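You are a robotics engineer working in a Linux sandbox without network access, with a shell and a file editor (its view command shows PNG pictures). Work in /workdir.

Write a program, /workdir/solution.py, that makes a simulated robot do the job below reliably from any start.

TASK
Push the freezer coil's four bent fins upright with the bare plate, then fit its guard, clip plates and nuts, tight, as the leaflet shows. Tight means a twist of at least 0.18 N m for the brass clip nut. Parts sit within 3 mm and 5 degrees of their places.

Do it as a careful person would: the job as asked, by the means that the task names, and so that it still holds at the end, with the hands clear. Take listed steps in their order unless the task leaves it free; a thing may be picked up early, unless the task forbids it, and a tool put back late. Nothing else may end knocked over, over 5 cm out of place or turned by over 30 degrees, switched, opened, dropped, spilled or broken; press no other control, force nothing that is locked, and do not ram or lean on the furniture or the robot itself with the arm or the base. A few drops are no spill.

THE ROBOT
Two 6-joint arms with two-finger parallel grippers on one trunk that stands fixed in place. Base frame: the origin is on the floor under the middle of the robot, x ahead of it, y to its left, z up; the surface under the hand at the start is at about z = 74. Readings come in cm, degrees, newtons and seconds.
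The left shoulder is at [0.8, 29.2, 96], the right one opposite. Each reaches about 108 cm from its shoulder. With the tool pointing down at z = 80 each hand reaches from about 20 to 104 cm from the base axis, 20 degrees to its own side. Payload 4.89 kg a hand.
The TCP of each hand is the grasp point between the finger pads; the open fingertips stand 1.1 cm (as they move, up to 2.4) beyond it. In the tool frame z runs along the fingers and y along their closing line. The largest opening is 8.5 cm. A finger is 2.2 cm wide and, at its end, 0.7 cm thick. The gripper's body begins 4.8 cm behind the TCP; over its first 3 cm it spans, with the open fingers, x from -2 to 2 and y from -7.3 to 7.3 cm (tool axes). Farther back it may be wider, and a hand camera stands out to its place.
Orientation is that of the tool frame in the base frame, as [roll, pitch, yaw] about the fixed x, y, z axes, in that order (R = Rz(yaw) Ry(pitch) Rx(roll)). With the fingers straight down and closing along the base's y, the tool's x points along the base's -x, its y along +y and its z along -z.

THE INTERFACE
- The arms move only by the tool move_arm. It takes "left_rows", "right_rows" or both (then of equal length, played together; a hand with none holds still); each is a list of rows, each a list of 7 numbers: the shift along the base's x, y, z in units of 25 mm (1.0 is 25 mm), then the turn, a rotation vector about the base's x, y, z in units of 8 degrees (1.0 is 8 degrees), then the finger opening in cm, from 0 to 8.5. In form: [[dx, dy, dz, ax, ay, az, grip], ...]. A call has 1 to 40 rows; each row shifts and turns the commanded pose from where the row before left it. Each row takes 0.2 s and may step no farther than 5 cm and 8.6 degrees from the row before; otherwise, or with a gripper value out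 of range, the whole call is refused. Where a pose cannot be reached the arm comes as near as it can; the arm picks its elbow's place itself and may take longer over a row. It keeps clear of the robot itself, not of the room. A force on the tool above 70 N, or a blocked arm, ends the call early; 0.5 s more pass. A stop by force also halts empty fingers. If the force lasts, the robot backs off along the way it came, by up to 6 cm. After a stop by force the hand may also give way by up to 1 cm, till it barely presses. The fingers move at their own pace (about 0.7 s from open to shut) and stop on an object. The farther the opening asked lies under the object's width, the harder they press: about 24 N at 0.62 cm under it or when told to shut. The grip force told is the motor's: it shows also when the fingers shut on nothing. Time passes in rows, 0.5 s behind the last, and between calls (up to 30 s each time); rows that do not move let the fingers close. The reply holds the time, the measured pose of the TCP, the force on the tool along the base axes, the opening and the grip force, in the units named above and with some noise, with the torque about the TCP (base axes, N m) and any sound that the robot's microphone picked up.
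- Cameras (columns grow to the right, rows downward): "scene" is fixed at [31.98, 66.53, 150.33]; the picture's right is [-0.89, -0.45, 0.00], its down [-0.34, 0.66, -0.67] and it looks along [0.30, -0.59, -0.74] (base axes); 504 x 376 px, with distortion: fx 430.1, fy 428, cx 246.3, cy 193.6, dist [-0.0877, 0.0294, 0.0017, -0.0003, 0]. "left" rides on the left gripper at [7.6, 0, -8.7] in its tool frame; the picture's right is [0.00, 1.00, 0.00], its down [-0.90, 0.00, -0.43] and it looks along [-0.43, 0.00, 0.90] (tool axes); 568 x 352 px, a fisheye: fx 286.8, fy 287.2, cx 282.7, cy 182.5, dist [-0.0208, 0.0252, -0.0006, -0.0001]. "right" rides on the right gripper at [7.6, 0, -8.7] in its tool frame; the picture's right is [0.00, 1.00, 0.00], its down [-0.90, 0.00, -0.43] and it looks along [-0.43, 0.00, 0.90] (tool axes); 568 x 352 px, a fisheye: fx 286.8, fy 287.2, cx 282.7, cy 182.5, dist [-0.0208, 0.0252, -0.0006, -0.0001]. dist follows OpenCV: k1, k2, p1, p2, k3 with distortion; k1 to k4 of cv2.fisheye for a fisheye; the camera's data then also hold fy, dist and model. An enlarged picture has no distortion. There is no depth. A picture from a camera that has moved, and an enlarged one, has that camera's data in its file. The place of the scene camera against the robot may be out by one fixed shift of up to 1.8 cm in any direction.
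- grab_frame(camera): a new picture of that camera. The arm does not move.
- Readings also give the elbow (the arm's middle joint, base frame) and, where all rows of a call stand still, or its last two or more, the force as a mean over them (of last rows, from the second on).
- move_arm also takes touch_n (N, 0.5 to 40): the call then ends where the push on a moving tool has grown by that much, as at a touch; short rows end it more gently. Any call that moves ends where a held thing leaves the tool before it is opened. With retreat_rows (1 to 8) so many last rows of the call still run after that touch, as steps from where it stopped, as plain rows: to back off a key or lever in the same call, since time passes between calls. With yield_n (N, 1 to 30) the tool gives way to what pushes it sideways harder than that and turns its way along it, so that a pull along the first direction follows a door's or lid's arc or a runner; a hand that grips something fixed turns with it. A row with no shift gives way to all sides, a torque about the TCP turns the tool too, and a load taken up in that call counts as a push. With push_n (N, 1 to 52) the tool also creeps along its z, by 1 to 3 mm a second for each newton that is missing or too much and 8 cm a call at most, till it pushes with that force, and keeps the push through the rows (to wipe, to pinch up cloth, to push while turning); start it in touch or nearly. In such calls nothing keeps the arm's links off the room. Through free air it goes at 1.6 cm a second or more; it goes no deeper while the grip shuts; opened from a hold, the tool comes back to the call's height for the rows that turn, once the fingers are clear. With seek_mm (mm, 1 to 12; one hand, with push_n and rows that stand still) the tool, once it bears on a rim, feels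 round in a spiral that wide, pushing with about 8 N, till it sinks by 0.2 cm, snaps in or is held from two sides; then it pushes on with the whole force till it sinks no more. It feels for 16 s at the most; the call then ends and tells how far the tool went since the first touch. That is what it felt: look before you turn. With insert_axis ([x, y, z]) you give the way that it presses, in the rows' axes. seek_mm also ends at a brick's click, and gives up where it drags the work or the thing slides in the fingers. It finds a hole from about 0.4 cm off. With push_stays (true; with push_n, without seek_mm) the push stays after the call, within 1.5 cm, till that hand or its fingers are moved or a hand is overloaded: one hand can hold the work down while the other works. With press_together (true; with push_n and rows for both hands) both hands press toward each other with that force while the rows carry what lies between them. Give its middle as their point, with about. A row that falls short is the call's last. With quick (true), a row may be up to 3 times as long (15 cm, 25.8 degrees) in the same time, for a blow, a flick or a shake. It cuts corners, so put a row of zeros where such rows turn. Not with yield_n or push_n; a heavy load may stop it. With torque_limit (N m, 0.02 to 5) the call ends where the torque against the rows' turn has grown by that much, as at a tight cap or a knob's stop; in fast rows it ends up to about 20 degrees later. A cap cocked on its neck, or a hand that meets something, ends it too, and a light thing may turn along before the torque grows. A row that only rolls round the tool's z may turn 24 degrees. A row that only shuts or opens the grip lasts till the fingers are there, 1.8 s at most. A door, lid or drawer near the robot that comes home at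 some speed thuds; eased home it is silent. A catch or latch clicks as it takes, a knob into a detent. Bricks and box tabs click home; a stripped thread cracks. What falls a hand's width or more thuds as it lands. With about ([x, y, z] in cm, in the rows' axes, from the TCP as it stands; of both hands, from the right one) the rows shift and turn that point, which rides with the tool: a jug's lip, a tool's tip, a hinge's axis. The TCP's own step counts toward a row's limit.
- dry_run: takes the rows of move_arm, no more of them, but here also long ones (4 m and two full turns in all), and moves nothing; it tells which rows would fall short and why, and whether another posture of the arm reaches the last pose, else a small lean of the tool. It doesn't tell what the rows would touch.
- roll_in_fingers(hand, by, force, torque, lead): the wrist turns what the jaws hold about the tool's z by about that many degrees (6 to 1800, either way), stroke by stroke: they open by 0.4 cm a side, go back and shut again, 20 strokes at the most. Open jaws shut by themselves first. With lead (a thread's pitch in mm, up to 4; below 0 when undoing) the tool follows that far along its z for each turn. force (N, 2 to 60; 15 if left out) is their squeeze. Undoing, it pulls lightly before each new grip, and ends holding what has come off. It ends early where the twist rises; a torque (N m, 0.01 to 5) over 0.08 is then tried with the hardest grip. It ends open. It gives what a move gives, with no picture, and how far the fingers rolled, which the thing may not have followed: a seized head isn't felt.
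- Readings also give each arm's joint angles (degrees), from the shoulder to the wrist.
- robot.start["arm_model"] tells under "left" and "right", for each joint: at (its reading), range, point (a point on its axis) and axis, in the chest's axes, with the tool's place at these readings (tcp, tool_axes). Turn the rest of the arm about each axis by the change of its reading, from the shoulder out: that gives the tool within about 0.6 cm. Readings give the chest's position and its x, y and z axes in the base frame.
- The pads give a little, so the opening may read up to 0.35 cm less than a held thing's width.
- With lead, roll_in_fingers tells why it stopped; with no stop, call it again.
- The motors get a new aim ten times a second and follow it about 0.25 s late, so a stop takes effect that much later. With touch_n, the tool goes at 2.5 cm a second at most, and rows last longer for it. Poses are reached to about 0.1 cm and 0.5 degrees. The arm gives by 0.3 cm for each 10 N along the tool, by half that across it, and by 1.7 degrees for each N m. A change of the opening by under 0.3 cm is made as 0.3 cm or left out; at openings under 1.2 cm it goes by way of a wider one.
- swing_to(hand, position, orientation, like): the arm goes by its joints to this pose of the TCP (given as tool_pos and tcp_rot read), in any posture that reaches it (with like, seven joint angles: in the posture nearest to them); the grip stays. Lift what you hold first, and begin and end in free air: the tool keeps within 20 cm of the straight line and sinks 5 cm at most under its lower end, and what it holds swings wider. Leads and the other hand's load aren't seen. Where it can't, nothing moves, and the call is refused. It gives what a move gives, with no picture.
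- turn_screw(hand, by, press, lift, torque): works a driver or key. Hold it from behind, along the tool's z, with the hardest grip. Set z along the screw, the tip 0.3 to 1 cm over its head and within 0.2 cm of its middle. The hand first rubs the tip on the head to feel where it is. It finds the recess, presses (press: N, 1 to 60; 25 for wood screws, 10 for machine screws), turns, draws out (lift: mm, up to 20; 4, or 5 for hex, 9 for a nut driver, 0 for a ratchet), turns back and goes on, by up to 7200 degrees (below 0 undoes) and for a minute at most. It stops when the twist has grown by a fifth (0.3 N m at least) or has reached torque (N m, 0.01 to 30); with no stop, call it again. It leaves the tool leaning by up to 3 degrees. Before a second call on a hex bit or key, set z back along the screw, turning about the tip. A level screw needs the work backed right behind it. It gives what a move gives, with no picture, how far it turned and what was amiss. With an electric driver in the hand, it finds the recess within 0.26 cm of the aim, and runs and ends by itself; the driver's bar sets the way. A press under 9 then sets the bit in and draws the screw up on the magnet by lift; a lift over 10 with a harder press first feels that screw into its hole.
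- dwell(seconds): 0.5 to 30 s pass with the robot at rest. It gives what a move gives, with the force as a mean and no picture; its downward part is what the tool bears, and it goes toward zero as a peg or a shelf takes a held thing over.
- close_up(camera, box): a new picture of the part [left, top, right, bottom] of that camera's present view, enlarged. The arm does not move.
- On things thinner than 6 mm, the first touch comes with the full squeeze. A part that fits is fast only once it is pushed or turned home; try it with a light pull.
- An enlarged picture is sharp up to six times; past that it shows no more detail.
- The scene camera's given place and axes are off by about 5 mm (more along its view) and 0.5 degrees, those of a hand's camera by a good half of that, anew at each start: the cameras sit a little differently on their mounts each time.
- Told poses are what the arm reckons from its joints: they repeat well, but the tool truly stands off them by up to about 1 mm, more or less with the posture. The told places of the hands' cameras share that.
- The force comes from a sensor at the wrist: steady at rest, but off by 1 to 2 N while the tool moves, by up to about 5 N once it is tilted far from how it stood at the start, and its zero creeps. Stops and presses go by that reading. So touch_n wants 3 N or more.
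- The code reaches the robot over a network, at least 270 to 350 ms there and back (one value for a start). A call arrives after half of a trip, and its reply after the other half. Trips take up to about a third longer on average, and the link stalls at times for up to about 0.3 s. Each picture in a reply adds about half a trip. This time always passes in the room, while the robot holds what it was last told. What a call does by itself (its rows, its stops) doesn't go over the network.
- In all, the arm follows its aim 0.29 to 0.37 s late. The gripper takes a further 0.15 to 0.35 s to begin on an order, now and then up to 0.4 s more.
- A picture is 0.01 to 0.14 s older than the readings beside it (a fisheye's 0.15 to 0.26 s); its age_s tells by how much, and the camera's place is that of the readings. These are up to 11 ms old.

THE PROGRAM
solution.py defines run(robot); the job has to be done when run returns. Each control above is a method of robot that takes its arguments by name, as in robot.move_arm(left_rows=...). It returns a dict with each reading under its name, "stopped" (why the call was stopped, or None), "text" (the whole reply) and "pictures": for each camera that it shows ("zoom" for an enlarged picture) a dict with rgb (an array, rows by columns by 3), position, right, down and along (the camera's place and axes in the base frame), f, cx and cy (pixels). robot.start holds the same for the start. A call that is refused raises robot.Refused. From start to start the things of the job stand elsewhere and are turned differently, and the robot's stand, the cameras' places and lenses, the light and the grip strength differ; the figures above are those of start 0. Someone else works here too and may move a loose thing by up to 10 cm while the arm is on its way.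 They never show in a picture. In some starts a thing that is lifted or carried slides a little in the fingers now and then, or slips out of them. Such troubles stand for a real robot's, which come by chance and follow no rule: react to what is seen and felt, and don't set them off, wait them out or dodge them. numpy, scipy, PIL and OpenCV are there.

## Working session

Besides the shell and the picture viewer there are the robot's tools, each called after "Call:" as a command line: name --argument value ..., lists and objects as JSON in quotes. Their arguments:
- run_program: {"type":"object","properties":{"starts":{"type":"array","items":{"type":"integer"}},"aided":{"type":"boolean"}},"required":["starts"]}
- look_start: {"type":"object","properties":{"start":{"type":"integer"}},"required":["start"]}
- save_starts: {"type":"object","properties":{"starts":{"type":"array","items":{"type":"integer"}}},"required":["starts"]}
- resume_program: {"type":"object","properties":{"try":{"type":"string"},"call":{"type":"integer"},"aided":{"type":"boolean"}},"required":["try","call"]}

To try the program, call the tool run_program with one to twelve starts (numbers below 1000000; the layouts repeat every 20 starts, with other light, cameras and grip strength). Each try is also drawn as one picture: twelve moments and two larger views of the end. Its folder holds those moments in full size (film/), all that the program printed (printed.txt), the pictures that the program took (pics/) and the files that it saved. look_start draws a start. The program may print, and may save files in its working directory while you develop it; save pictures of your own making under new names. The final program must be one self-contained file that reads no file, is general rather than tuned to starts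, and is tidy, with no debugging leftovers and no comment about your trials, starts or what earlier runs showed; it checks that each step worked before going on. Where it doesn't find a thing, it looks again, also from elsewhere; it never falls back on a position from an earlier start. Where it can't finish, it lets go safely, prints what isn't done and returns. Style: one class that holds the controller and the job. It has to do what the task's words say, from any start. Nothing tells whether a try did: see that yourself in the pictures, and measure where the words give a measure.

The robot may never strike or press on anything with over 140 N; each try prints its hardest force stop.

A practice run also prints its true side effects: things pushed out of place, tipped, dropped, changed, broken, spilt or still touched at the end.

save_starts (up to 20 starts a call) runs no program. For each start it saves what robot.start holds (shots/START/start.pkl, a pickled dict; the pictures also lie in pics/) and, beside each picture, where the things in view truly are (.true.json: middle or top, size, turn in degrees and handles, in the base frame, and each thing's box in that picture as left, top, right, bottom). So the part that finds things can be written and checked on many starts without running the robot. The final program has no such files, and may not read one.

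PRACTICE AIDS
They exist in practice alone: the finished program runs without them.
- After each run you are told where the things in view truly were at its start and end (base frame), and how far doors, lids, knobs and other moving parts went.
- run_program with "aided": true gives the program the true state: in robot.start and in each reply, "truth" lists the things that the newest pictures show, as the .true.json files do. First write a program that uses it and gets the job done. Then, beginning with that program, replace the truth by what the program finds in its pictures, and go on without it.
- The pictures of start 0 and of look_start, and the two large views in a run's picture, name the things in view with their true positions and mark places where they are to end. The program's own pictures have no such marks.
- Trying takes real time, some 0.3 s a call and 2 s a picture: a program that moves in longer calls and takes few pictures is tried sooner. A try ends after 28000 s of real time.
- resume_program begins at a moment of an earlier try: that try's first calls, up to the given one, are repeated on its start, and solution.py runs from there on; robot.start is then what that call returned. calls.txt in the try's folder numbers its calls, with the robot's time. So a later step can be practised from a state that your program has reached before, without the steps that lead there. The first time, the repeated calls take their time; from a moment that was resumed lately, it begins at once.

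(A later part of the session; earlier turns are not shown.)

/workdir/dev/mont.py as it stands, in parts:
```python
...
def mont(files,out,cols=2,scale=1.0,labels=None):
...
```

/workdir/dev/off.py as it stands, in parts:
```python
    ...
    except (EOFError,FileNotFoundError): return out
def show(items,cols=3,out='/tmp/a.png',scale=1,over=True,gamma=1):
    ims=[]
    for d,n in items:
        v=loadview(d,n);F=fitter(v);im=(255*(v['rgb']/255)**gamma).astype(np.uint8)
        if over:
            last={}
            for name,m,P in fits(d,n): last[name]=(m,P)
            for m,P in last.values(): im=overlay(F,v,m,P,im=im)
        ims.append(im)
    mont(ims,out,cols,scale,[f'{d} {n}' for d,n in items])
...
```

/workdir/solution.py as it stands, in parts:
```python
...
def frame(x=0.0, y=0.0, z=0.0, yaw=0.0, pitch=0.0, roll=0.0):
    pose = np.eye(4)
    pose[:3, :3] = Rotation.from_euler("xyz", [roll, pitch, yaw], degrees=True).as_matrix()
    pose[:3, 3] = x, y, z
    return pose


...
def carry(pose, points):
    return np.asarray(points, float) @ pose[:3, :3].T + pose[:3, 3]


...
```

Call:
run_program --starts '[401,402,408,410,412,413,416,418,414,407,419,405]'

```text
start 401: the program ran to its end; ended at 1396 s after 420 calls; force stops 0; side effects: none; picture: runs/043_start401/film.png
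truly, at the start (base frame, cm): wire guard middle [65.0, 36.2, 76.2], turned -155.0 degrees; padded clip plate middle [75.4, -18.7, 78.0], turned 10.0 degrees; padded clip plate middle [76.9, -27.6, 78.0], turned 10.0 degrees; brass clip nut middle [83.5, -31.1, 75.7], turned 137.0 degrees; brass clip nut middle [58.0, -26.4, 75.7], turned 5.0 degrees; standing bare plate middle [62.6, -29.8, 82.1], turned 100.0 degrees; first bent freezer fin middle [63.5, 5.8, 80.7], turned to 22.0 degrees (shut 0.0, open 33.0); third bent freezer fin middle [65.8, -0.3, 80.7], turned to 22.0 degrees (shut 0.0, open 33.0); second bent freezer fin middle [72.7, 4.0, 80.7], turned to 22.0 degrees (shut 0.0, open 33.0); freezer coil middle [68.7, 2.0, 78.9], turned -80.0 degrees; fourth bent freezer fin middle [73.1, -2.6, 80.7], turned to 22.0 degrees (shut 0.0, open 33.0); green kit board middle [66.2, 1.5, 76.2], turned -80.0 degrees; folded work shirt middle [79.0, -54.5, 76.9], turned -79.0 degrees; folded work shirt middle [80.6, -53.7, 74.9], turned -81.0 degrees
truly, at the end (base frame, cm): wire guard middle [68.7, 1.9, 83.2], turned 100.0 degrees; padded clip plate middle [63.4, 13.6, 82.2], turned 10.0 degrees; padded clip plate middle [67.7, -10.8, 82.2], turned 10.0 degrees; brass clip nut middle [64.8, -11.3, 82.9], turned -21.0 degrees; brass clip nut middle [60.5, 13.1, 82.9], turned 10.0 degrees; standing bare plate middle [62.6, -29.8, 82.1], turned 100.0 degrees
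truly, parts that move: first bent freezer fin turns from 0 (shut) to 33 (open) degrees: 22 at the start, -0.1 to 22 on the way, -0.1 at the end; third bent freezer fin turns from 0 (shut) to 33 (open) degrees: 22 at the start, -0.1 to 22 on the way, -0.1 at the end; second bent freezer fin turns from 0 (shut) to 33 (open) degrees: 22 at the start, -0.2 to 22 on the way, -0.2 at the end; fourth bent freezer fin turns from 0 (shut) to 33 (open) degrees: 22 at the start, -0.5 to 22 on the way, -0.5 at the end
The job is done.

start 402: the program ran to its end; ended at 1882 s after 601 calls; force stops 0; side effects: none; picture: runs/043_start402/film.png
truly, at the start (base frame, cm): wire guard middle [68.2, 34.1, 76.2], turned -139.0 degrees; padded clip plate middle [70.1, -21.6, 78.0], turned -4.0 degrees; padded clip plate middle [69.5, -30.6, 78.0], turned -4.0 degrees; brass clip nut middle [51.2, -15.5, 75.7], turned 126.0 degrees; brass clip nut middle [59.4, -25.3, 75.7], turned 160.0 degrees; standing bare plate middle [55.0, -29.2, 82.1], turned 86.0 degrees; first bent freezer fin middle [64.7, 5.0, 80.7], turned to 22.0 degrees (shut 0.0, open 33.0); third bent freezer fin middle [65.4, -1.4, 80.7], turned to 22.0 degrees (shut 0.0, open 33.0); folded work shirt middle [64.8, -57.2, 76.9], turned -93.0 degrees; folded work shirt middle [66.5, -56.9, 74.9], turned -96.0 degrees; second bent freezer fin middle [73.1, 1.0, 80.7], turned to 22.0 degrees (shut 0.0, open 33.0); freezer coil middle [68.8, 0.0, 78.9], turned -94.0 degrees; fourth bent freezer fin middle [71.9, -5.5, 80.7], turned to 22.0 degrees (shut 0.0, open 33.0); green kit board middle [66.3, 0.2, 76.2], turned -94.0 degrees; freezer coil leaflet middle [93.7, 9.3, 87.3], turned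 -95.0 degrees
truly, at the end (base frame, cm): wire guard middle [68.8, 0.1, 83.2], turned 86.0 degrees; padded clip plate middle [66.5, 12.6, 82.2], turned -4.0 degrees; padded clip plate middle [64.6, -12.2, 82.2], turned -4.0 degrees; brass clip nut middle [63.6, 12.8, 82.9], turned 100.0 degrees; brass clip nut middle [61.7, -11.9, 82.9], turned 46.0 degrees; standing bare plate middle [55.0, -29.2, 82.1], turned 86.0 degrees; folded work shirt middle [64.8, -57.2, 76.9], turned -93.0 degrees; folded work shirt middle [66.5, -56.9, 74.9], turned -96.0 degrees
truly, parts that move: first bent freezer fin turns from 0 (shut) to 33 (open) degrees: 22 at the start, -0.8 to 22 on the way, -0.8 at the end; third bent freezer fin turns from 0 (shut) to 33 (open) degrees: 22 at the start, -0.8 to 22 on the way, -0.8 at the end; second bent freezer fin turns from 0 (shut) to 33 (open) degrees: 22 at the start, -0.3 to 22 on the way, -0.3 at the end; fourth bent freezer fin turns from 0 (shut) to 33 (open) degrees: 22 at the start, -0.7 to 22 on the way, -0.7 at the end
Mishap: the bare plate slipped out of the fingers.
The job is done.

start 408: the program ran to its end; ended at 1231 s after 381 calls; force stops 0; side effects: none; picture: runs/043_start408/film.png
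truly, at the start (base frame, cm): wire guard middle [80.6, 28.1, 76.2], turned -13.0 degrees; padded clip plate middle [74.9, -20.0, 78.0], turned -13.0 degrees; padded clip plate middle [72.8, -28.7, 78.0], turned -13.0 degrees; brass clip nut middle [70.0, -32.6, 75.7], turned -153.0 degrees; brass clip nut middle [58.5, -8.8, 75.7], turned 50.0 degrees; standing bare plate middle [58.8, -25.1, 82.1], turned 77.0 degrees; first bent freezer fin middle [73.7, 7.2, 80.7], turned to 22.0 degrees (shut 0.0, open 33.0); third bent freezer fin middle [73.4, 0.8, 80.7], turned to 22.0 degrees (shut 0.0, open 33.0); folded work shirt middle [64.0, -54.3, 76.9], turned -102.0 degrees; folded work shirt middle [65.8, -54.2, 74.9], turned -105.0 degrees; freezer coil middle [76.9, 1.7, 78.9], turned -103.0 degrees; second bent freezer fin middle [81.4, 2.0, 80.7], turned to 22.0 degrees (shut 0.0, open 33.0)
truly, at the end (base frame, cm): wire guard middle [76.9, 1.7, 83.2], turned -103.0 degrees; padded clip plate middle [76.7, 14.4, 82.2], turned -14.0 degrees; padded clip plate middle [71.0, -9.8, 82.2], turned -13.0 degrees; brass clip nut middle [68.1, -9.0, 82.9], turned 162.0 degrees; brass clip nut middle [73.8, 15.1, 82.9], turned 9.0 degrees; standing bare plate middle [58.7, -25.1, 82.1], turned 77.0 degrees; folded work shirt middle [64.0, -54.3, 76.9], turned -102.0 degrees; folded work shirt middle [65.8, -54.2, 74.9], turned -105.0 degrees
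truly, parts that move: first bent freezer fin turns from 0 (shut) to 33 (open) degrees: 22 at the start, 0 to 22 on the way, 0 at the end; third bent freezer fin turns from 0 (shut) to 33 (open) degrees: 22 at the start, -0.7 to 22 on the way, -0.7 at the end; second bent freezer fin turns from 0 (shut) to 33 (open) degrees: 22 at the start, 0.1 to 22 on the way, 0.1 at the end; fourth bent freezer fin turns from 0 (shut) to 33 (open) degrees: 22 at the start, -0.2 to 22 on the way, -0.2 at the end
The job is done.

start 410: the program ran to its end; ended at 1306 s after 415 calls; force stops 0; side effects: none; picture: runs/043_start410/film.png
truly, at the start (base frame, cm): wire guard middle [46.1, 46.3, 76.2], turned 115.0 degrees; padded clip plate middle [49.8, -11.3, 78.0], turned -3.0 degrees; padded clip plate middle [49.4, -20.2, 78.0], turned -3.0 degrees; brass clip nut middle [33.0, 4.3, 75.7], turned -74.0 degrees; brass clip nut middle [50.4, -15.2, 75.7], turned -94.0 degrees; standing bare plate middle [34.9, -19.2, 82.1], turned 87.0 degrees; second bent freezer fin middle [52.2, 11.5, 80.7], turned to 22.0 degrees (shut 0.0, open 33.0); freezer coil leaflet middle [74.1, 12.3, 87.3], turned -88.0 degrees; first bent freezer fin middle [43.6, 15.3, 80.7], turned to 22.0 degrees (shut 0.0, open 33.0); freezer coil middle [47.9, 10.4, 78.9], turned -93.0 degrees; fourth bent freezer fin middle [51.1, 4.9, 80.7], turned to 22.0 degrees (shut 0.0, open 33.0); third bent freezer fin middle [44.5, 8.8, 80.7], turned to 22.0 degrees (shut 0.0, open 33.0); green kit board middle [45.4, 10.5, 76.2], turned -93.0 degrees; folded work shirt middle [45.4, -47.0, 76.9], turned -92.0 degrees; folded work shirt middle [47.2, -46.6, 74.9], turned -94.0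 degrees
truly, at the end (base frame, cm): wire guard middle [47.8, 10.3, 83.2], turned -93.0 degrees; padded clip plate middle [45.3, 22.9, 82.2], turned -2.0 degrees; padded clip plate middle [44.0, -1.9, 82.2], turned -2.0 degrees; brass clip nut middle [42.3, 23.0, 82.9], turned -92.0 degrees; brass clip nut middle [41.1, -1.8, 82.9], turned -161.0 degrees; standing bare plate middle [34.8, -19.2, 82.1], turned 87.0 degrees; folded work shirt middle [45.4, -47.0, 76.9], turned -92.0 degrees; folded work shirt middle [47.2, -46.6, 74.9], turned -94.0 degrees; short return bend middle [63.4, 63.4, 76.7], turned -93.0 degrees; short return bend middle [63.8, 71.0, 76.7], turned -93.0 degrees; short return bend middle [68.9, 63.1, 76.7], turned -93.0 degrees
truly, parts that move: second bent freezer fin turns from 0 (shut) to 33 (open) degrees: 22 at the start, -0.2 to 22 on the way, -0.2 at the end; first bent freezer fin turns from 0 (shut) to 33 (open) degrees: 22 at the start, 0 to 22 on the way, -0 at the end; fourth bent freezer fin turns from 0 (shut) to 33 (open) degrees: 22 at the start, -0.3 to 22 on the way, -0.3 at the end; third bent freezer fin turns from 0 (shut) to 33 (open) degrees: 22 at the start, 0 to 22 on the way, 0 at the end
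The job is done.

start 412: the program ran to its end; ended at 1750 s after 572 calls; force stops 0; side effects: none; picture: runs/043_start412/film.png
truly, at the start (base frame, cm): wire guard middle [71.7, 30.2, 76.2], turned 176.0 degrees; padded clip plate middle [66.4, -20.8, 78.0], turned -14.0 degrees; padded clip plate middle [64.3, -29.5, 78.0], turned -14.0 degrees; brass clip nut middle [72.2, -26.4, 75.7], turned -129.0 degrees; brass clip nut middle [63.5, -24.5, 75.7], turned -113.0 degrees; first bent freezer fin middle [65.4, 6.4, 80.7], turned to 22.0 degrees (shut 0.0, open 33.0); third bent freezer fin middle [65.1, -0.1, 80.7], turned to 22.0 degrees (shut 0.0, open 33.0); second bent freezer fin middle [73.1, 1.1, 80.7], turned to 22.0 degrees (shut 0.0, open 33.0); standing bare plate middle [50.3, -25.8, 82.1], turned 76.0 degrees; freezer coil middle [68.6, 0.8, 78.9], turned -104.0 degrees; fourth bent freezer fin middle [70.8, -5.2, 80.7], turned to 22.0 degrees (shut 0.0, open 33.0); green kit board middle [66.2, 1.4, 76.2], turned -104.0 degrees; folded work shirt middle [55.3, -55.0, 76.9], turned -102.0 degrees; folded work shirt middle [57.1, -55.0, 74.9], turned -105.0 degrees; freezer coil leaflet middle [95.3, -1.7, 87.3], turned -97.0 degrees
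truly, at the end (base frame, cm): wire guard middle [68.6, 0.8, 83.2], turned 77.0 degrees; padded clip plate middle [68.3, 13.5, 82.2], turned -14.0 degrees; padded clip plate middle [62.5, -10.5, 82.2], turned -14.0 degrees; brass clip nut middle [59.7, -9.8, 82.9], turned -108.0 degrees; brass clip nut middle [65.5, 14.3, 82.9], turned -156.0 degrees; standing bare plate middle [50.3, -25.8, 82.1], turned 76.0 degrees; folded work shirt middle [55.3, -55.0, 76.9], turned -102.0 degrees; folded work shirt middle [57.1, -55.0, 74.9], turned -105.0 degrees
truly, parts that move: first bent freezer fin turns from 0 (shut) to 33 (open) degrees: 22 at the start, -0.2 to 22 on the way, -0.2 at the end; third bent freezer fin turns from 0 (shut) to 33 (open) degrees: 22 at the start, -0.8 to 22 on the way, -0.8 at the end; second bent freezer fin turns from 0 (shut) to 33 (open) degrees: 22 at the start, -0.3 to 22 on the way, -0.3 at the end; fourth bent freezer fin turns from 0 (shut) to 33 (open) degrees: 22 at the start, -0.9 to 22 on the way, -0.9 at the end
Mishap: a part slipped out of the fingers.
Mishap: a part slipped out of the fingers.
The job is done.

start 413: the program ran to its end; ended at 1221 s after 386 calls; force stops 0; side effects: none; picture: runs/043_start413/film.png
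truly, at the start (base frame, cm): wire guard middle [49.2, 17.7, 76.2], turned -8.0 degrees; padded clip plate middle [48.1, -30.7, 78.0], turned -8.0 degrees; padded clip plate middle [46.8, -39.6, 78.0], turned -8.0 degrees; brass clip nut middle [54.9, -35.4, 75.7], turned 87.0 degrees; brass clip nut middle [43.8, -44.2, 75.7], turned -8.0 degrees; second bent freezer fin middle [52.4, -8.3, 80.7], turned to 22.0 degrees (shut 0.0, open 33.0); first bent freezer fin middle [44.3, -3.7, 80.7], turned to 22.0 degrees (shut 0.0, open 33.0); standing bare plate middle [32.5, -37.3, 82.1], turned 82.0 degrees; fourth bent freezer fin middle [50.8, -14.7, 80.7], turned to 22.0 degrees (shut 0.0, open 33.0); third bent freezer fin middle [44.6, -10.2, 80.7], turned to 22.0 degrees (shut 0.0, open 33.0); freezer coil middle [48.1, -9.0, 78.9], turned -98.0 degrees; freezer coil leaflet middle [73.8, -15.9, 87.3], turned -92.0 degrees; green kit board middle [45.6, -8.6, 76.2], turned -98.0 degrees; folded work shirt middle [40.5, -65.9, 76.9], turned -97.0 degrees; folded work shirt middle [42.3, -65.6, 74.9], turned -99.0 degrees
truly, at the end (base frame, cm): wire guard middle [48.0, -9.0, 83.2], turned -98.0 degrees; padded clip plate middle [46.6, 3.7, 82.2], turned -8.0 degrees; padded clip plate middle [43.2, -20.9, 82.2], turned -7.0 degrees; brass clip nut middle [40.3, -20.4, 82.9], turned 104.0 degrees; brass clip nut middle [43.7, 4.1, 82.9], turned -11.0 degrees; folded work shirt middle [40.5, -65.9, 76.9], turned -97.0 degrees; standing bare plate middle [32.5, -37.3, 82.1], turned 82.0 degrees; folded work shirt middle [42.3, -65.6, 74.9], turned -99.0 degrees; short return bend middle [68.3, 42.4, 76.7], turned -98.0 degrees
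truly, parts that move: second bent freezer fin turns from 0 (shut) to 33 (open) degrees: 22 at the start, 0.1 to 22 on the way, 0.1 at the end; first bent freezer fin turns from 0 (shut) to 33 (open) degrees: 22 at the start, 0.1 to 22 on the way, 0.1 at the end; fourth bent freezer fin turns from 0 (shut) to 33 (open) degrees: 22 at the start, -1 to 22 on the way, -1 at the end; third bent freezer fin turns from 0 (shut) to 33 (open) degrees: 22 at the start, -1.1 to 22 on the way, -1.1 at the end
The job is done.

start 416: the program ran to its end; ended at 1229 s after 384 calls; force stops 0; side effects: none; picture: runs/043_start416/film.png
truly, at the start (base frame, cm): wire guard middle [43.1, 31.6, 76.2], turned -75.0 degrees; padded clip plate middle [51.4, -25.3, 78.0], turned 2.0 degrees; padded clip plate middle [51.7, -34.3, 78.0], turned 2.0 degrees; brass clip nut middle [58.0, -39.0, 75.7], turned 5.0 degrees; brass clip nut middle [33.8, -17.3, 75.7], turned -126.0 degrees; second bent freezer fin middle [51.9, -2.4, 80.7], turned to 22.0 degrees (shut 0.0, open 33.0); standing bare plate middle [37.2, -34.5, 82.1], turned 92.0 degrees; first bent freezer fin middle [43.0, 0.6, 80.7], turned to 22.0 degrees (shut 0.0, open 33.0); third bent freezer fin middle [44.5, -5.7, 80.7], turned to 22.0 degrees (shut 0.0, open 33.0); fourth bent freezer fin middle [51.4, -9.1, 80.7], turned to 22.0 degrees (shut 0.0, open 33.0); freezer coil middle [47.6, -3.9, 78.9], turned -88.0 degrees; freezer coil leaflet middle [75.7, -1.1, 87.3], turned -98.0 degrees; folded work shirt middle [50.0, -61.3, 76.9], turned -87.0 degrees; green kit board middle [45.2, -4.0, 76.2], turned -88.0 degrees; folded work shirt middle [51.7, -60.7, 74.9], turned -89.0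 degrees
truly, at the end (base frame, cm): wire guard middle [47.6, -3.9, 83.2], turned -88.0 degrees; padded clip plate middle [44.0, 8.3, 82.2], turned 2.0 degrees; padded clip plate middle [44.9, -16.4, 82.2], turned 3.0 degrees; brass clip nut middle [42.0, -16.5, 82.9], turned -139.0 degrees; brass clip nut middle [41.1, 8.2, 82.9], turned -159.0 degrees; standing bare plate middle [37.3, -34.5, 82.1], turned 92.0 degrees; folded work shirt middle [50.0, -61.3, 76.9], turned -87.0 degrees; folded work shirt middle [51.7, -60.7, 74.9], turned -89.0 degrees; short return bend middle [58.7, 50.2, 76.7], turned -88.0 degrees; short return bend middle [58.5, 57.8, 76.7], turned -88.0 degrees; short return bend middle [64.2, 50.4, 76.7], turned -88.0 degrees; short return bend middle [64.0, 58.0, 76.7], turned -88.0 degrees; tall crossover bend middle [69.6, 54.4, 77.6], turned -88.0 degrees
truly, parts that move: second bent freezer fin turns from 0 (shut) to 33 (open) degrees: 22 at the start, 0.2 to 22 on the way, 0.2 at the end; first bent freezer fin turns from 0 (shut) to 33 (open) degrees: 22 at the start, 0.1 to 22 on the way, 0.1 at the end; third bent freezer fin turns from 0 (shut) to 33 (open) degrees: 22 at the start, -1.1 to 22 on the way, -1.1 at the end; fourth bent freezer fin turns from 0 (shut) to 33 (open) degrees: 22 at the start, -1.3 to 22 on the way, -1.3 at the end
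The job is done.

start 418: the program ran to its end; ended at 2008 s after 582 calls; force stops 0; side effects: none; picture: runs/043_start418/film.png
truly, at the start (base frame, cm): wire guard middle [39.5, 42.0, 76.2], turned -169.0 degrees; padded clip plate middle [54.3, -10.8, 78.0], turned 8.0 degrees; padded clip plate middle [55.6, -19.7, 78.0], turned 8.0 degrees; brass clip nut middle [55.6, -26.3, 75.2], turned 172.0 degrees; brass clip nut middle [46.7, -24.9, 75.7], turned 15.0 degrees; second bent freezer fin middle [52.2, 11.9, 80.7], turned to 22.0 degrees (shut 0.0, open 33.0); fourth bent freezer fin middle [52.5, 5.3, 80.7], turned to 22.0 degrees (shut 0.0, open 33.0); third bent freezer fin middle [45.2, 7.9, 80.7], turned to 22.0 degrees (shut 0.0, open 33.0); first bent freezer fin middle [43.1, 14.0, 80.7], turned to 22.0 degrees (shut 0.0, open 33.0); freezer coil middle [48.2, 10.0, 78.9], turned -82.0 degrees; freezer coil leaflet middle [73.9, 13.3, 87.3], turned -75.0 degrees; green kit board middle [45.7, 9.7, 76.2], turned -82.0 degrees; standing bare plate middle [41.2, -21.5, 82.1], turned 98.0 degrees; folded work shirt middle [56.8, -46.7, 76.9], turned -80.0 degrees; folded work shirt middle [58.5, -46.0, 74.9], turned -83.0 degrees
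truly, at the end (base frame, cm): wire guard middle [48.1, 10.1, 83.2], turned 98.0 degrees; padded clip plate middle [43.3, 21.8, 82.2], turned 8.0 degrees; padded clip plate middle [46.9, -2.6, 82.2], turned 8.0 degrees; brass clip nut middle [43.9, -3.1, 82.9], turned -170.0 degrees; brass clip nut middle [40.3, 21.4, 82.9], turned 70.0 degrees; standing bare plate middle [41.1, -21.5, 82.1], turned 98.0 degrees; short return bend middle [53.3, 65.0, 76.7], turned -82.0 degrees; folded work shirt middle [56.8, -46.7, 76.9], turned -80.0 degrees; short return bend middle [52.2, 72.6, 76.7], turned -82.0 degrees; short return bend middle [58.7, 65.8, 76.7], turned -82.0 degrees; folded work shirt middle [58.5, -46.0, 74.9], turned -83.0 degrees; short return bend middle [57.6, 73.3, 76.7], turned -82.0 degrees; tall crossover bend middle [63.6, 70.4, 77.6], turned -82.0 degrees
truly, parts that move: second bent freezer fin turns from 0 (shut) to 33 (open) degrees: 22 at the start, -0.7 to 22 on the way, -0.7 at the end; fourth bent freezer fin turns from 0 (shut) to 33 (open) degrees: 22 at the start, 0 to 22 on the way, 0 at the end; third bent freezer fin turns from 0 (shut) to 33 (open) degrees: 22 at the start, 0.1 to 22 on the way, 0.1 at the end; first bent freezer fin turns from 0 (shut) to 33 (open) degrees: 22 at the start, 0.9 to 22 on the way, 0.9 at the end
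Mishap: a part slipped out of the fingers.
Mishap: a part slipped out of the fingers.
Mishap: a part slipped out of the fingers.
The job is done.

start 414: the program ran to its end; ended at 1397 s after 476 calls; force stops 0; side effects: none; picture: runs/043_start414/film.png
truly, at the start (base frame, cm): wire guard middle [81.9, 31.7, 76.2], turned -171.0 degrees; padded clip plate middle [75.1, -25.7, 78.0], turned -11.0 degrees; padded clip plate middle [73.4, -34.6, 78.0], turned -11.0 degrees; brass clip nut middle [59.8, -8.9, 75.7], turned 24.0 degrees; brass clip nut middle [54.6, -21.7, 75.2], turned 95.0 degrees; standing bare plate middle [59.3, -31.5, 82.1], turned 79.0 degrees; folded work shirt middle [65.7, -60.5, 76.9], turned -100.0 degrees; folded work shirt middle [67.5, -60.3, 74.9], turned -102.0 degrees; fourth bent freezer fin middle [78.7, -9.9, 80.7], turned to 22.0 degrees (shut 0.0, open 33.0); first bent freezer fin middle [72.8, 1.4, 80.7], turned to 22.0 degrees (shut 0.0, open 33.0); third bent freezer fin middle [72.8, -5.1, 80.7], turned to 22.0 degrees (shut 0.0, open 33.0); green kit board middle [73.8, -3.6, 76.2], turned -101.0 degrees; freezer coil middle [76.3, -4.0, 78.9], turned -101.0 degrees; second bent freezer fin middle [80.7, -3.6, 80.7], turned to 22.0 degrees (shut 0.0, open 33.0)
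truly, at the end (base frame, cm): wire guard middle [76.3, -4.1, 83.2], turned 79.0 degrees; padded clip plate middle [75.4, 8.7, 82.2], turned -11.0 degrees; padded clip plate middle [70.9, -15.7, 82.2], turned -11.0 degrees; brass clip nut middle [72.5, 9.3, 82.9], turned -12.0 degrees; brass clip nut middle [67.9, -15.1, 82.9], turned -91.0 degrees; standing bare plate middle [59.2, -31.5, 82.1], turned 79.0 degrees; folded work shirt middle [65.7, -60.5, 76.9], turned -100.0 degrees; folded work shirt middle [67.5, -60.3, 74.9], turned -102.0 degrees
truly, parts that move: fourth bent freezer fin turns from 0 (shut) to 33 (open) degrees: 22 at the start, 0.2 to 22 on the way, 0.2 at the end; first bent freezer fin turns from 0 (shut) to 33 (open) degrees: 22 at the start, -0.6 to 22 on the way, -0.6 at the end; third bent freezer fin turns from 0 (shut) to 33 (open) degrees: 22 at the start, 0 to 22 on the way, 0 at the end; second bent freezer fin turns from 0 (shut) to 33 (open) degrees: 22 at the start, -0.9 to 22 on the way, -0.9 at the end
Mishap: a part slipped out of the fingers.
Mishap: a part slipped out of the fingers.
The job is done.

start 407: the program ran to its end; ended at 1525 s after 499 calls; force stops 0; side effects: none; picture: runs/043_start407/film.png
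truly, at the start (base frame, cm): wire guard middle [43.3, 54.4, 76.2], turned 7.0 degrees; padded clip plate middle [51.3, -0.1, 78.0], turned 9.0 degrees; padded clip plate middle [52.6, -9.0, 78.0], turned 9.0 degrees; brass clip nut middle [33.9, -7.1, 75.7], turned 84.0 degrees; brass clip nut middle [28.0, 4.3, 75.3], turned 102.0 degrees; first bent freezer fin middle [39.9, 24.6, 80.7], turned to 22.0 degrees (shut 0.0, open 33.0); second bent freezer fin middle [49.0, 22.6, 80.7], turned to 22.0 degrees (shut 0.0, open 33.0); third bent freezer fin middle [42.1, 18.5, 80.7], turned to 22.0 degrees (shut 0.0, open 33.0); standing bare plate middle [38.3, -10.9, 82.1], turned 99.0 degrees; freezer coil middle [45.0, 20.7, 78.9], turned -81.0 degrees; fourth bent freezer fin middle [49.4, 16.0, 80.7], turned to 22.0 degrees (shut 0.0, open 33.0); green kit board middle [42.6, 20.3, 76.2], turned -81.0 degrees; freezer coil leaflet middle [73.2, 20.9, 87.3], turned -78.0 degrees; folded work shirt middle [54.1, -36.0, 76.9], turned -80.0 degrees; folded work shirt middle [55.7, -35.3, 74.9], turned -83.0 degrees
truly, at the end (base frame, cm): wire guard middle [45.0, 20.7, 83.2], turned -81.0 degrees; padded clip plate middle [40.0, 32.4, 82.2], turned 9.0 degrees; padded clip plate middle [43.8, 8.0, 82.2], turned 9.0 degrees; brass clip nut middle [37.1, 31.9, 82.9], turned -3.0 degrees; brass clip nut middle [40.9, 7.4, 82.9], turned 101.0 degrees; standing bare plate middle [38.3, -10.9, 82.1], turned 99.0 degrees; short return bend middle [49.7, 75.7, 76.7], turned -81.0 degrees; folded work shirt middle [54.1, -36.0, 76.9], turned -80.0 degrees; short return bend middle [48.6, 83.2, 76.7], turned -81.0 degrees; short return bend middle [55.2, 76.5, 76.7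], turned -81.0 degrees; folded work shirt middle [55.7, -35.3, 74.9], turned -83.0 degrees; short return bend middle [54.0, 84.1, 76.7], turned -81.0 degrees; tall crossover bend middle [60.0, 81.1, 77.6], turned -81.0 degrees; collared gas stub middle [65.9, 79.0, 77.4], turned 99.0 degrees; necked liquid stub middle [65.0, 84.9, 77.1], turned 99.0 degrees
truly, parts that move: first bent freezer fin turns from 0 (shut) to 33 (open) degrees: 22 at the start, -0.5 to 22 on the way, -0.5 at the end; second bent freezer fin turns from 0 (shut) to 33 (open) degrees: 22 at the start, -0.4 to 22 on the way, -0.4 at the end; third bent freezer fin turns from 0 (shut) to 33 (open) degrees: 22 at the start, 0 to 22 on the way, -0 at the end; fourth bent freezer fin turns from 0 (shut) to 33 (open) degrees: 22 at the start, 0.1 to 22 on the way, 0.1 at the end
Mishap: a part slipped out of the fingers.
The job is done.

start 419: the program ran to its end; ended at 1285 s after 411 calls; force stops 0; side effects: none; picture: runs/043_start419/film.png
truly, at the start (base frame, cm): wire guard middle [51.7, 26.5, 76.2], turned 10.0 degrees; padded clip plate middle [65.5, -19.9, 78.0], turned 10.0 degrees; padded clip plate middle [67.0, -28.8, 78.0], turned 10.0 degrees; brass clip nut middle [83.8, -19.8, 74.8], turned -166.0 degrees; brass clip nut middle [44.1, -4.5, 75.7], turned 178.0 degrees; second bent freezer fin middle [62.7, 2.7, 80.7], turned to 22.0 degrees (shut 0.0, open 33.0); first bent freezer fin middle [53.6, 4.6, 80.7], turned to 22.0 degrees (shut 0.0, open 33.0); third bent freezer fin middle [55.9, -1.5, 80.7], turned to 22.0 degrees (shut 0.0, open 33.0); fourth bent freezer fin middle [63.2, -3.9, 80.7], turned to 22.0 degrees (shut 0.0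, open 33.0); freezer coil middle [58.8, 0.7, 78.9], turned -80.0 degrees; standing bare plate middle [52.7, -31.0, 82.1], turned 100.0 degrees; freezer coil leaflet middle [83.9, 9.9, 87.3], turned -87.0 degrees; green kit board middle [56.3, 0.3, 76.2], turned -80.0 degrees; folded work shirt middle [69.1, -55.8, 76.9], turned -79.0 degrees; folded work shirt middle [70.7, -54.9, 74.9], turned -81.0 degrees
truly, at the end (base frame, cm): wire guard middle [58.7, 0.8, 83.2], turned -80.0 degrees; padded clip plate middle [53.4, 12.3, 82.2], turned 9.0 degrees; padded clip plate middle [57.7, -12.1, 82.2], turned 10.0 degrees; brass clip nut middle [50.6, 11.9, 82.9], turned -30.0 degrees; brass clip nut middle [54.9, -12.5, 82.9], turned 141.0 degrees; standing bare plate middle [52.7, -31.0, 82.1], turned 100.0 degrees; short return bend middle [62.2, 55.9, 76.7], turned -80.0 degrees; short return bend middle [60.9, 63.3, 76.7], turned -80.0 degrees; short return bend middle [67.6, 56.8, 76.7], turned -80.0 degrees; folded work shirt middle [69.1, -55.8, 76.9], turned -79.0 degrees
truly, parts that move: second bent freezer fin turns from 0 (shut) to 33 (open) degrees: 22 at the start, -0.8 to 22 on the way, -0.8 at the end; first bent freezer fin turns from 0 (shut) to 33 (open) degrees: 22 at the start, -0.5 to 22 on the way, -0.5 at the end; third bent freezer fin turns from 0 (shut) to 33 (open) degrees: 22 at the start, 0 to 22 on the way, 0 at the end; fourth bent freezer fin turns from 0 (shut) to 33 (open) degrees: 22 at the start, 0.1 to 22 on the way, 0.1 at the end
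The job is done.

start 405: the program ran to its end; ended at 1839 s after 525 calls; force stops 0; side effects: none; picture: runs/043_start405/film.png
truly, at the start (base frame, cm): wire guard middle [57.8, 27.5, 76.2], turned -7.0 degrees; padded clip plate middle [57.3, -20.9, 78.0], turned -7.0 degrees; padded clip plate middle [56.2, -29.9, 78.0], turned -7.0 degrees; brass clip nut middle [39.7, 6.1, 75.2], turned 72.0 degrees; brass clip nut middle [39.3, -22.6, 75.7], turned -117.0 degrees; standing bare plate middle [41.8, -27.8, 82.1], turned 83.0 degrees; first bent freezer fin middle [53.2, 6.0, 80.7], turned to 22.0 degrees (shut 0.0, open 33.0); second bent freezer fin middle [61.4, 1.5, 80.7], turned to 22.0 degrees (shut 0.0, open 33.0); third bent freezer fin middle [53.6, -0.5, 80.7], turned to 22.0 degrees (shut 0.0, open 33.0); freezer coil middle [57.0, 0.8, 78.9], turned -97.0 degrees; fourth bent freezer fin middle [59.9, -4.9, 80.7], turned to 22.0 degrees (shut 0.0, open 33.0); green kit board middle [54.5, 1.1, 76.2], turned -97.0 degrees; folded work shirt middle [50.2, -56.2, 76.9], turned -96.0 degrees; folded work shirt middle [52.0, -55.9, 74.9], turned -98.0 degrees; freezer coil leaflet middle [84.5, -0.2, 87.3], turned -95.0 degrees
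truly, at the end (base frame, cm): wire guard middle [56.9, 0.8, 83.2], turned -97.0 degrees; padded clip plate middle [55.3, 13.4, 82.2], turned -7.0 degrees; padded clip plate middle [52.5, -11.1, 82.2], turned -7.0 degrees; brass clip nut middle [52.4, 13.8, 82.9], turned 56.0 degrees; brass clip nut middle [49.3, -10.8, 82.9], turned -40.0 degrees; standing bare plate middle [41.8, -27.7, 82.1], turned 83.0 degrees; folded work shirt middle [50.2, -56.2, 76.9], turned -96.0 degrees; folded work shirt middle [52.0, -55.9, 74.9], turned -98.0 degrees
truly, parts that move: first bent freezer fin turns from 0 (shut) to 33 (open) degrees: 22 at the start, 0.9 to 22 on the way, 0.9 at the end; second bent freezer fin turns from 0 (shut) to 33 (open) degrees: 22 at the start, 0 to 22 on the way, 0 at the end; third bent freezer fin turns from 0 (shut) to 33 (open) degrees: 22 at the start, -0.1 to 22 on the way, -0.1 at the end; fourth bent freezer fin turns from 0 (shut) to 33 (open) degrees: 22 at the start, 0.8 to 22 on the way, 0.8 at the end
Mishap: a part slipped out of the fingers.
Mishap: the fingers met something on their way to the nut.
Mishap: the fingers met something on their way to the nut.
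The job is done.
```

```bash
cd /workdir && cat > /tmp/t.py <<'E'
exec(open('dev/off.py').read())
from PIL import Image
# coil xy, yaw | guard | left clip | right clip | left nut | right nut
D={401:((68.7,2.0,10),(68.7,1.9),(63.4,13.6),(67.7,-10.8),(60.5,13.1),(64.8,-11.3)),
402:((68.8,0.0,-4),(68.8,0.1),(66.5,12.6),(64.6,-12.2),(63.6,12.8),(61.7,-11.9)),
408:((76.9,1.7,-13),(76.9,1.7),(76.7,14.4),(71.0,-9.8),(73.8,15.1),(68.1,-9.0)),
410:((47.9,10.4,-3),(47.8,10.3),(45.3,22.9),(44.0,-1.9),(42.3,23.0),(41.1,-1.8)),
412:((68.6,0.8,-14),(68.6,0.8),(68.3,13.5),(62.5,-10.5),(65.5,14.3),(59.7,-9.8)),
413:((48.1,-9.0,-8),(48.0,-9.0),(46.6,3.7),(43.2,-20.9),(43.7,4.1),(40.3,-20.4)),
416:((47.6,-3.9,2),(47.6,-3.9),(44.0,8.3),(44.9,-16.4),(41.1,8.2),(42.0,-16.5)),
418:((48.2,10.0,8),(48.1,10.1),(43.3,21.8),(46.9,-2.6),(40.3,21.4),(43.9,-3.1)),
414:((76.3,-4.0,-11),(76.3,-4.1),(75.4,8.7),(70.9,-15.7),(72.5,9.3),(67.9,-15.1)),
407:((45.0,20.7,9),(45.0,20.7),(40.0,32.4),(43.8,8.0),(37.1,31.9),(40.9,7.4)),
419:((58.8,0.7,10),(58.7,0.8),(53.4,12.3),(57.7,-12.1),(50.6,11.9),(54.9,-12.5)),
405:((57.0,0.8,-7),(56.9,0.8),(55.3,13.4),(52.5,-11.1),(52.4,13.8),(49.3,-10.8))}
R=[]
for k,(c,*p) in D.items():
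    d=np.subtract(p[3],p[4]); yaw=np.degrees(np.arctan2(-d[0],d[1]))
    R.append(carry(inv(frame(c[0],c[1],0,yaw)),np.c_[p,np.zeros(5)])[:,:2])
R=np.array(R); m=np.median(R,0); print(m)
for k,r in zip(D,R): print(k,norm(r-m,axis=1))
ims=[]
for k in D:
    f=sorted(glob.glob(f'runs/043_start{k}/pics/*_zoom.png'),key=lambda f:int(os.path.basename(f).split('_')[0]))[-5]
    ims.append(np.array(Image.open(f).convert('RGB').resize((380,280))))
mont(ims,'/tmp/a.png',4,1,[str(k) for k in D])
E
python3 /tmp/t.py; grep -h "roll r" runs/041_start314/log.txt runs/039_start233/log.txt | cut -c1-520 | grep twist; cmp solution.py /tmp/final_043.py && echo same; grep -n "#" solution.py | cut -c1-140 | grep -vi "# ----" | wc -l; grep -n -i "start [0-9]\|trial\|debug\|open(\|pickle\|truth\|self.log" solution.py
```

```text
[[ -0.01  -0.  ]
 [ -3.22  12.34]
 [ -3.18 -12.42]
 [ -6.16  12.36]
 [ -6.16 -12.42]]
401 [0.1  0.01 0.03 0.01 0.01]
402 [0.1  0.06 0.1  0.01 0.01]
408 [0.01 0.1  0.15 0.07 0.06]
410 [0.13 0.03 0.13 0.06 0.11]
412 [0.01 0.07 0.11 0.04 0.03]
413 [0.09 0.04 0.05 0.01 0.05]
416 [0.01 0.07 0.04 0.11 0.11]
418 [0.13 0.1  0.16 0.07 0.08]
414 [0.1  0.03 0.08 0.04 0.06]
407 [0.01 0.07 0.07 0.11 0.12]
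419 [0.13 0.09 0.13 0.1  0.1 ]
405 [0.09 0.06 0.21 0.05 0.06]
160 1503s    . roll r {'by': 1080, 'lead': 1.0, 'torque': 0.3} [ 67.94 -15.13  85.02] [-179.9    0.1   39.2] F [-0.8, 0.1, 0.8] T [0.01, -0.12, 0.0] op 4.04 0.2 the twist at the wrist rose to the torque asked for ['fingers rolled: 81.0', 'strokes: 3']
472 1650s    . roll r {'by': 1080, 'lead': 1.0, 'torque': 0.3} [ 40.23 -20.43  84.96] [179.9  -0.1  47.2] F [-0.3, 1.2, 1.5] T [-0.17, -0.05, -0.01] op 4.03 0.0 the twist at the wrist rose to the torque asked for ['fingers rolled: 82.0', 'strokes: 3']
same
31
```

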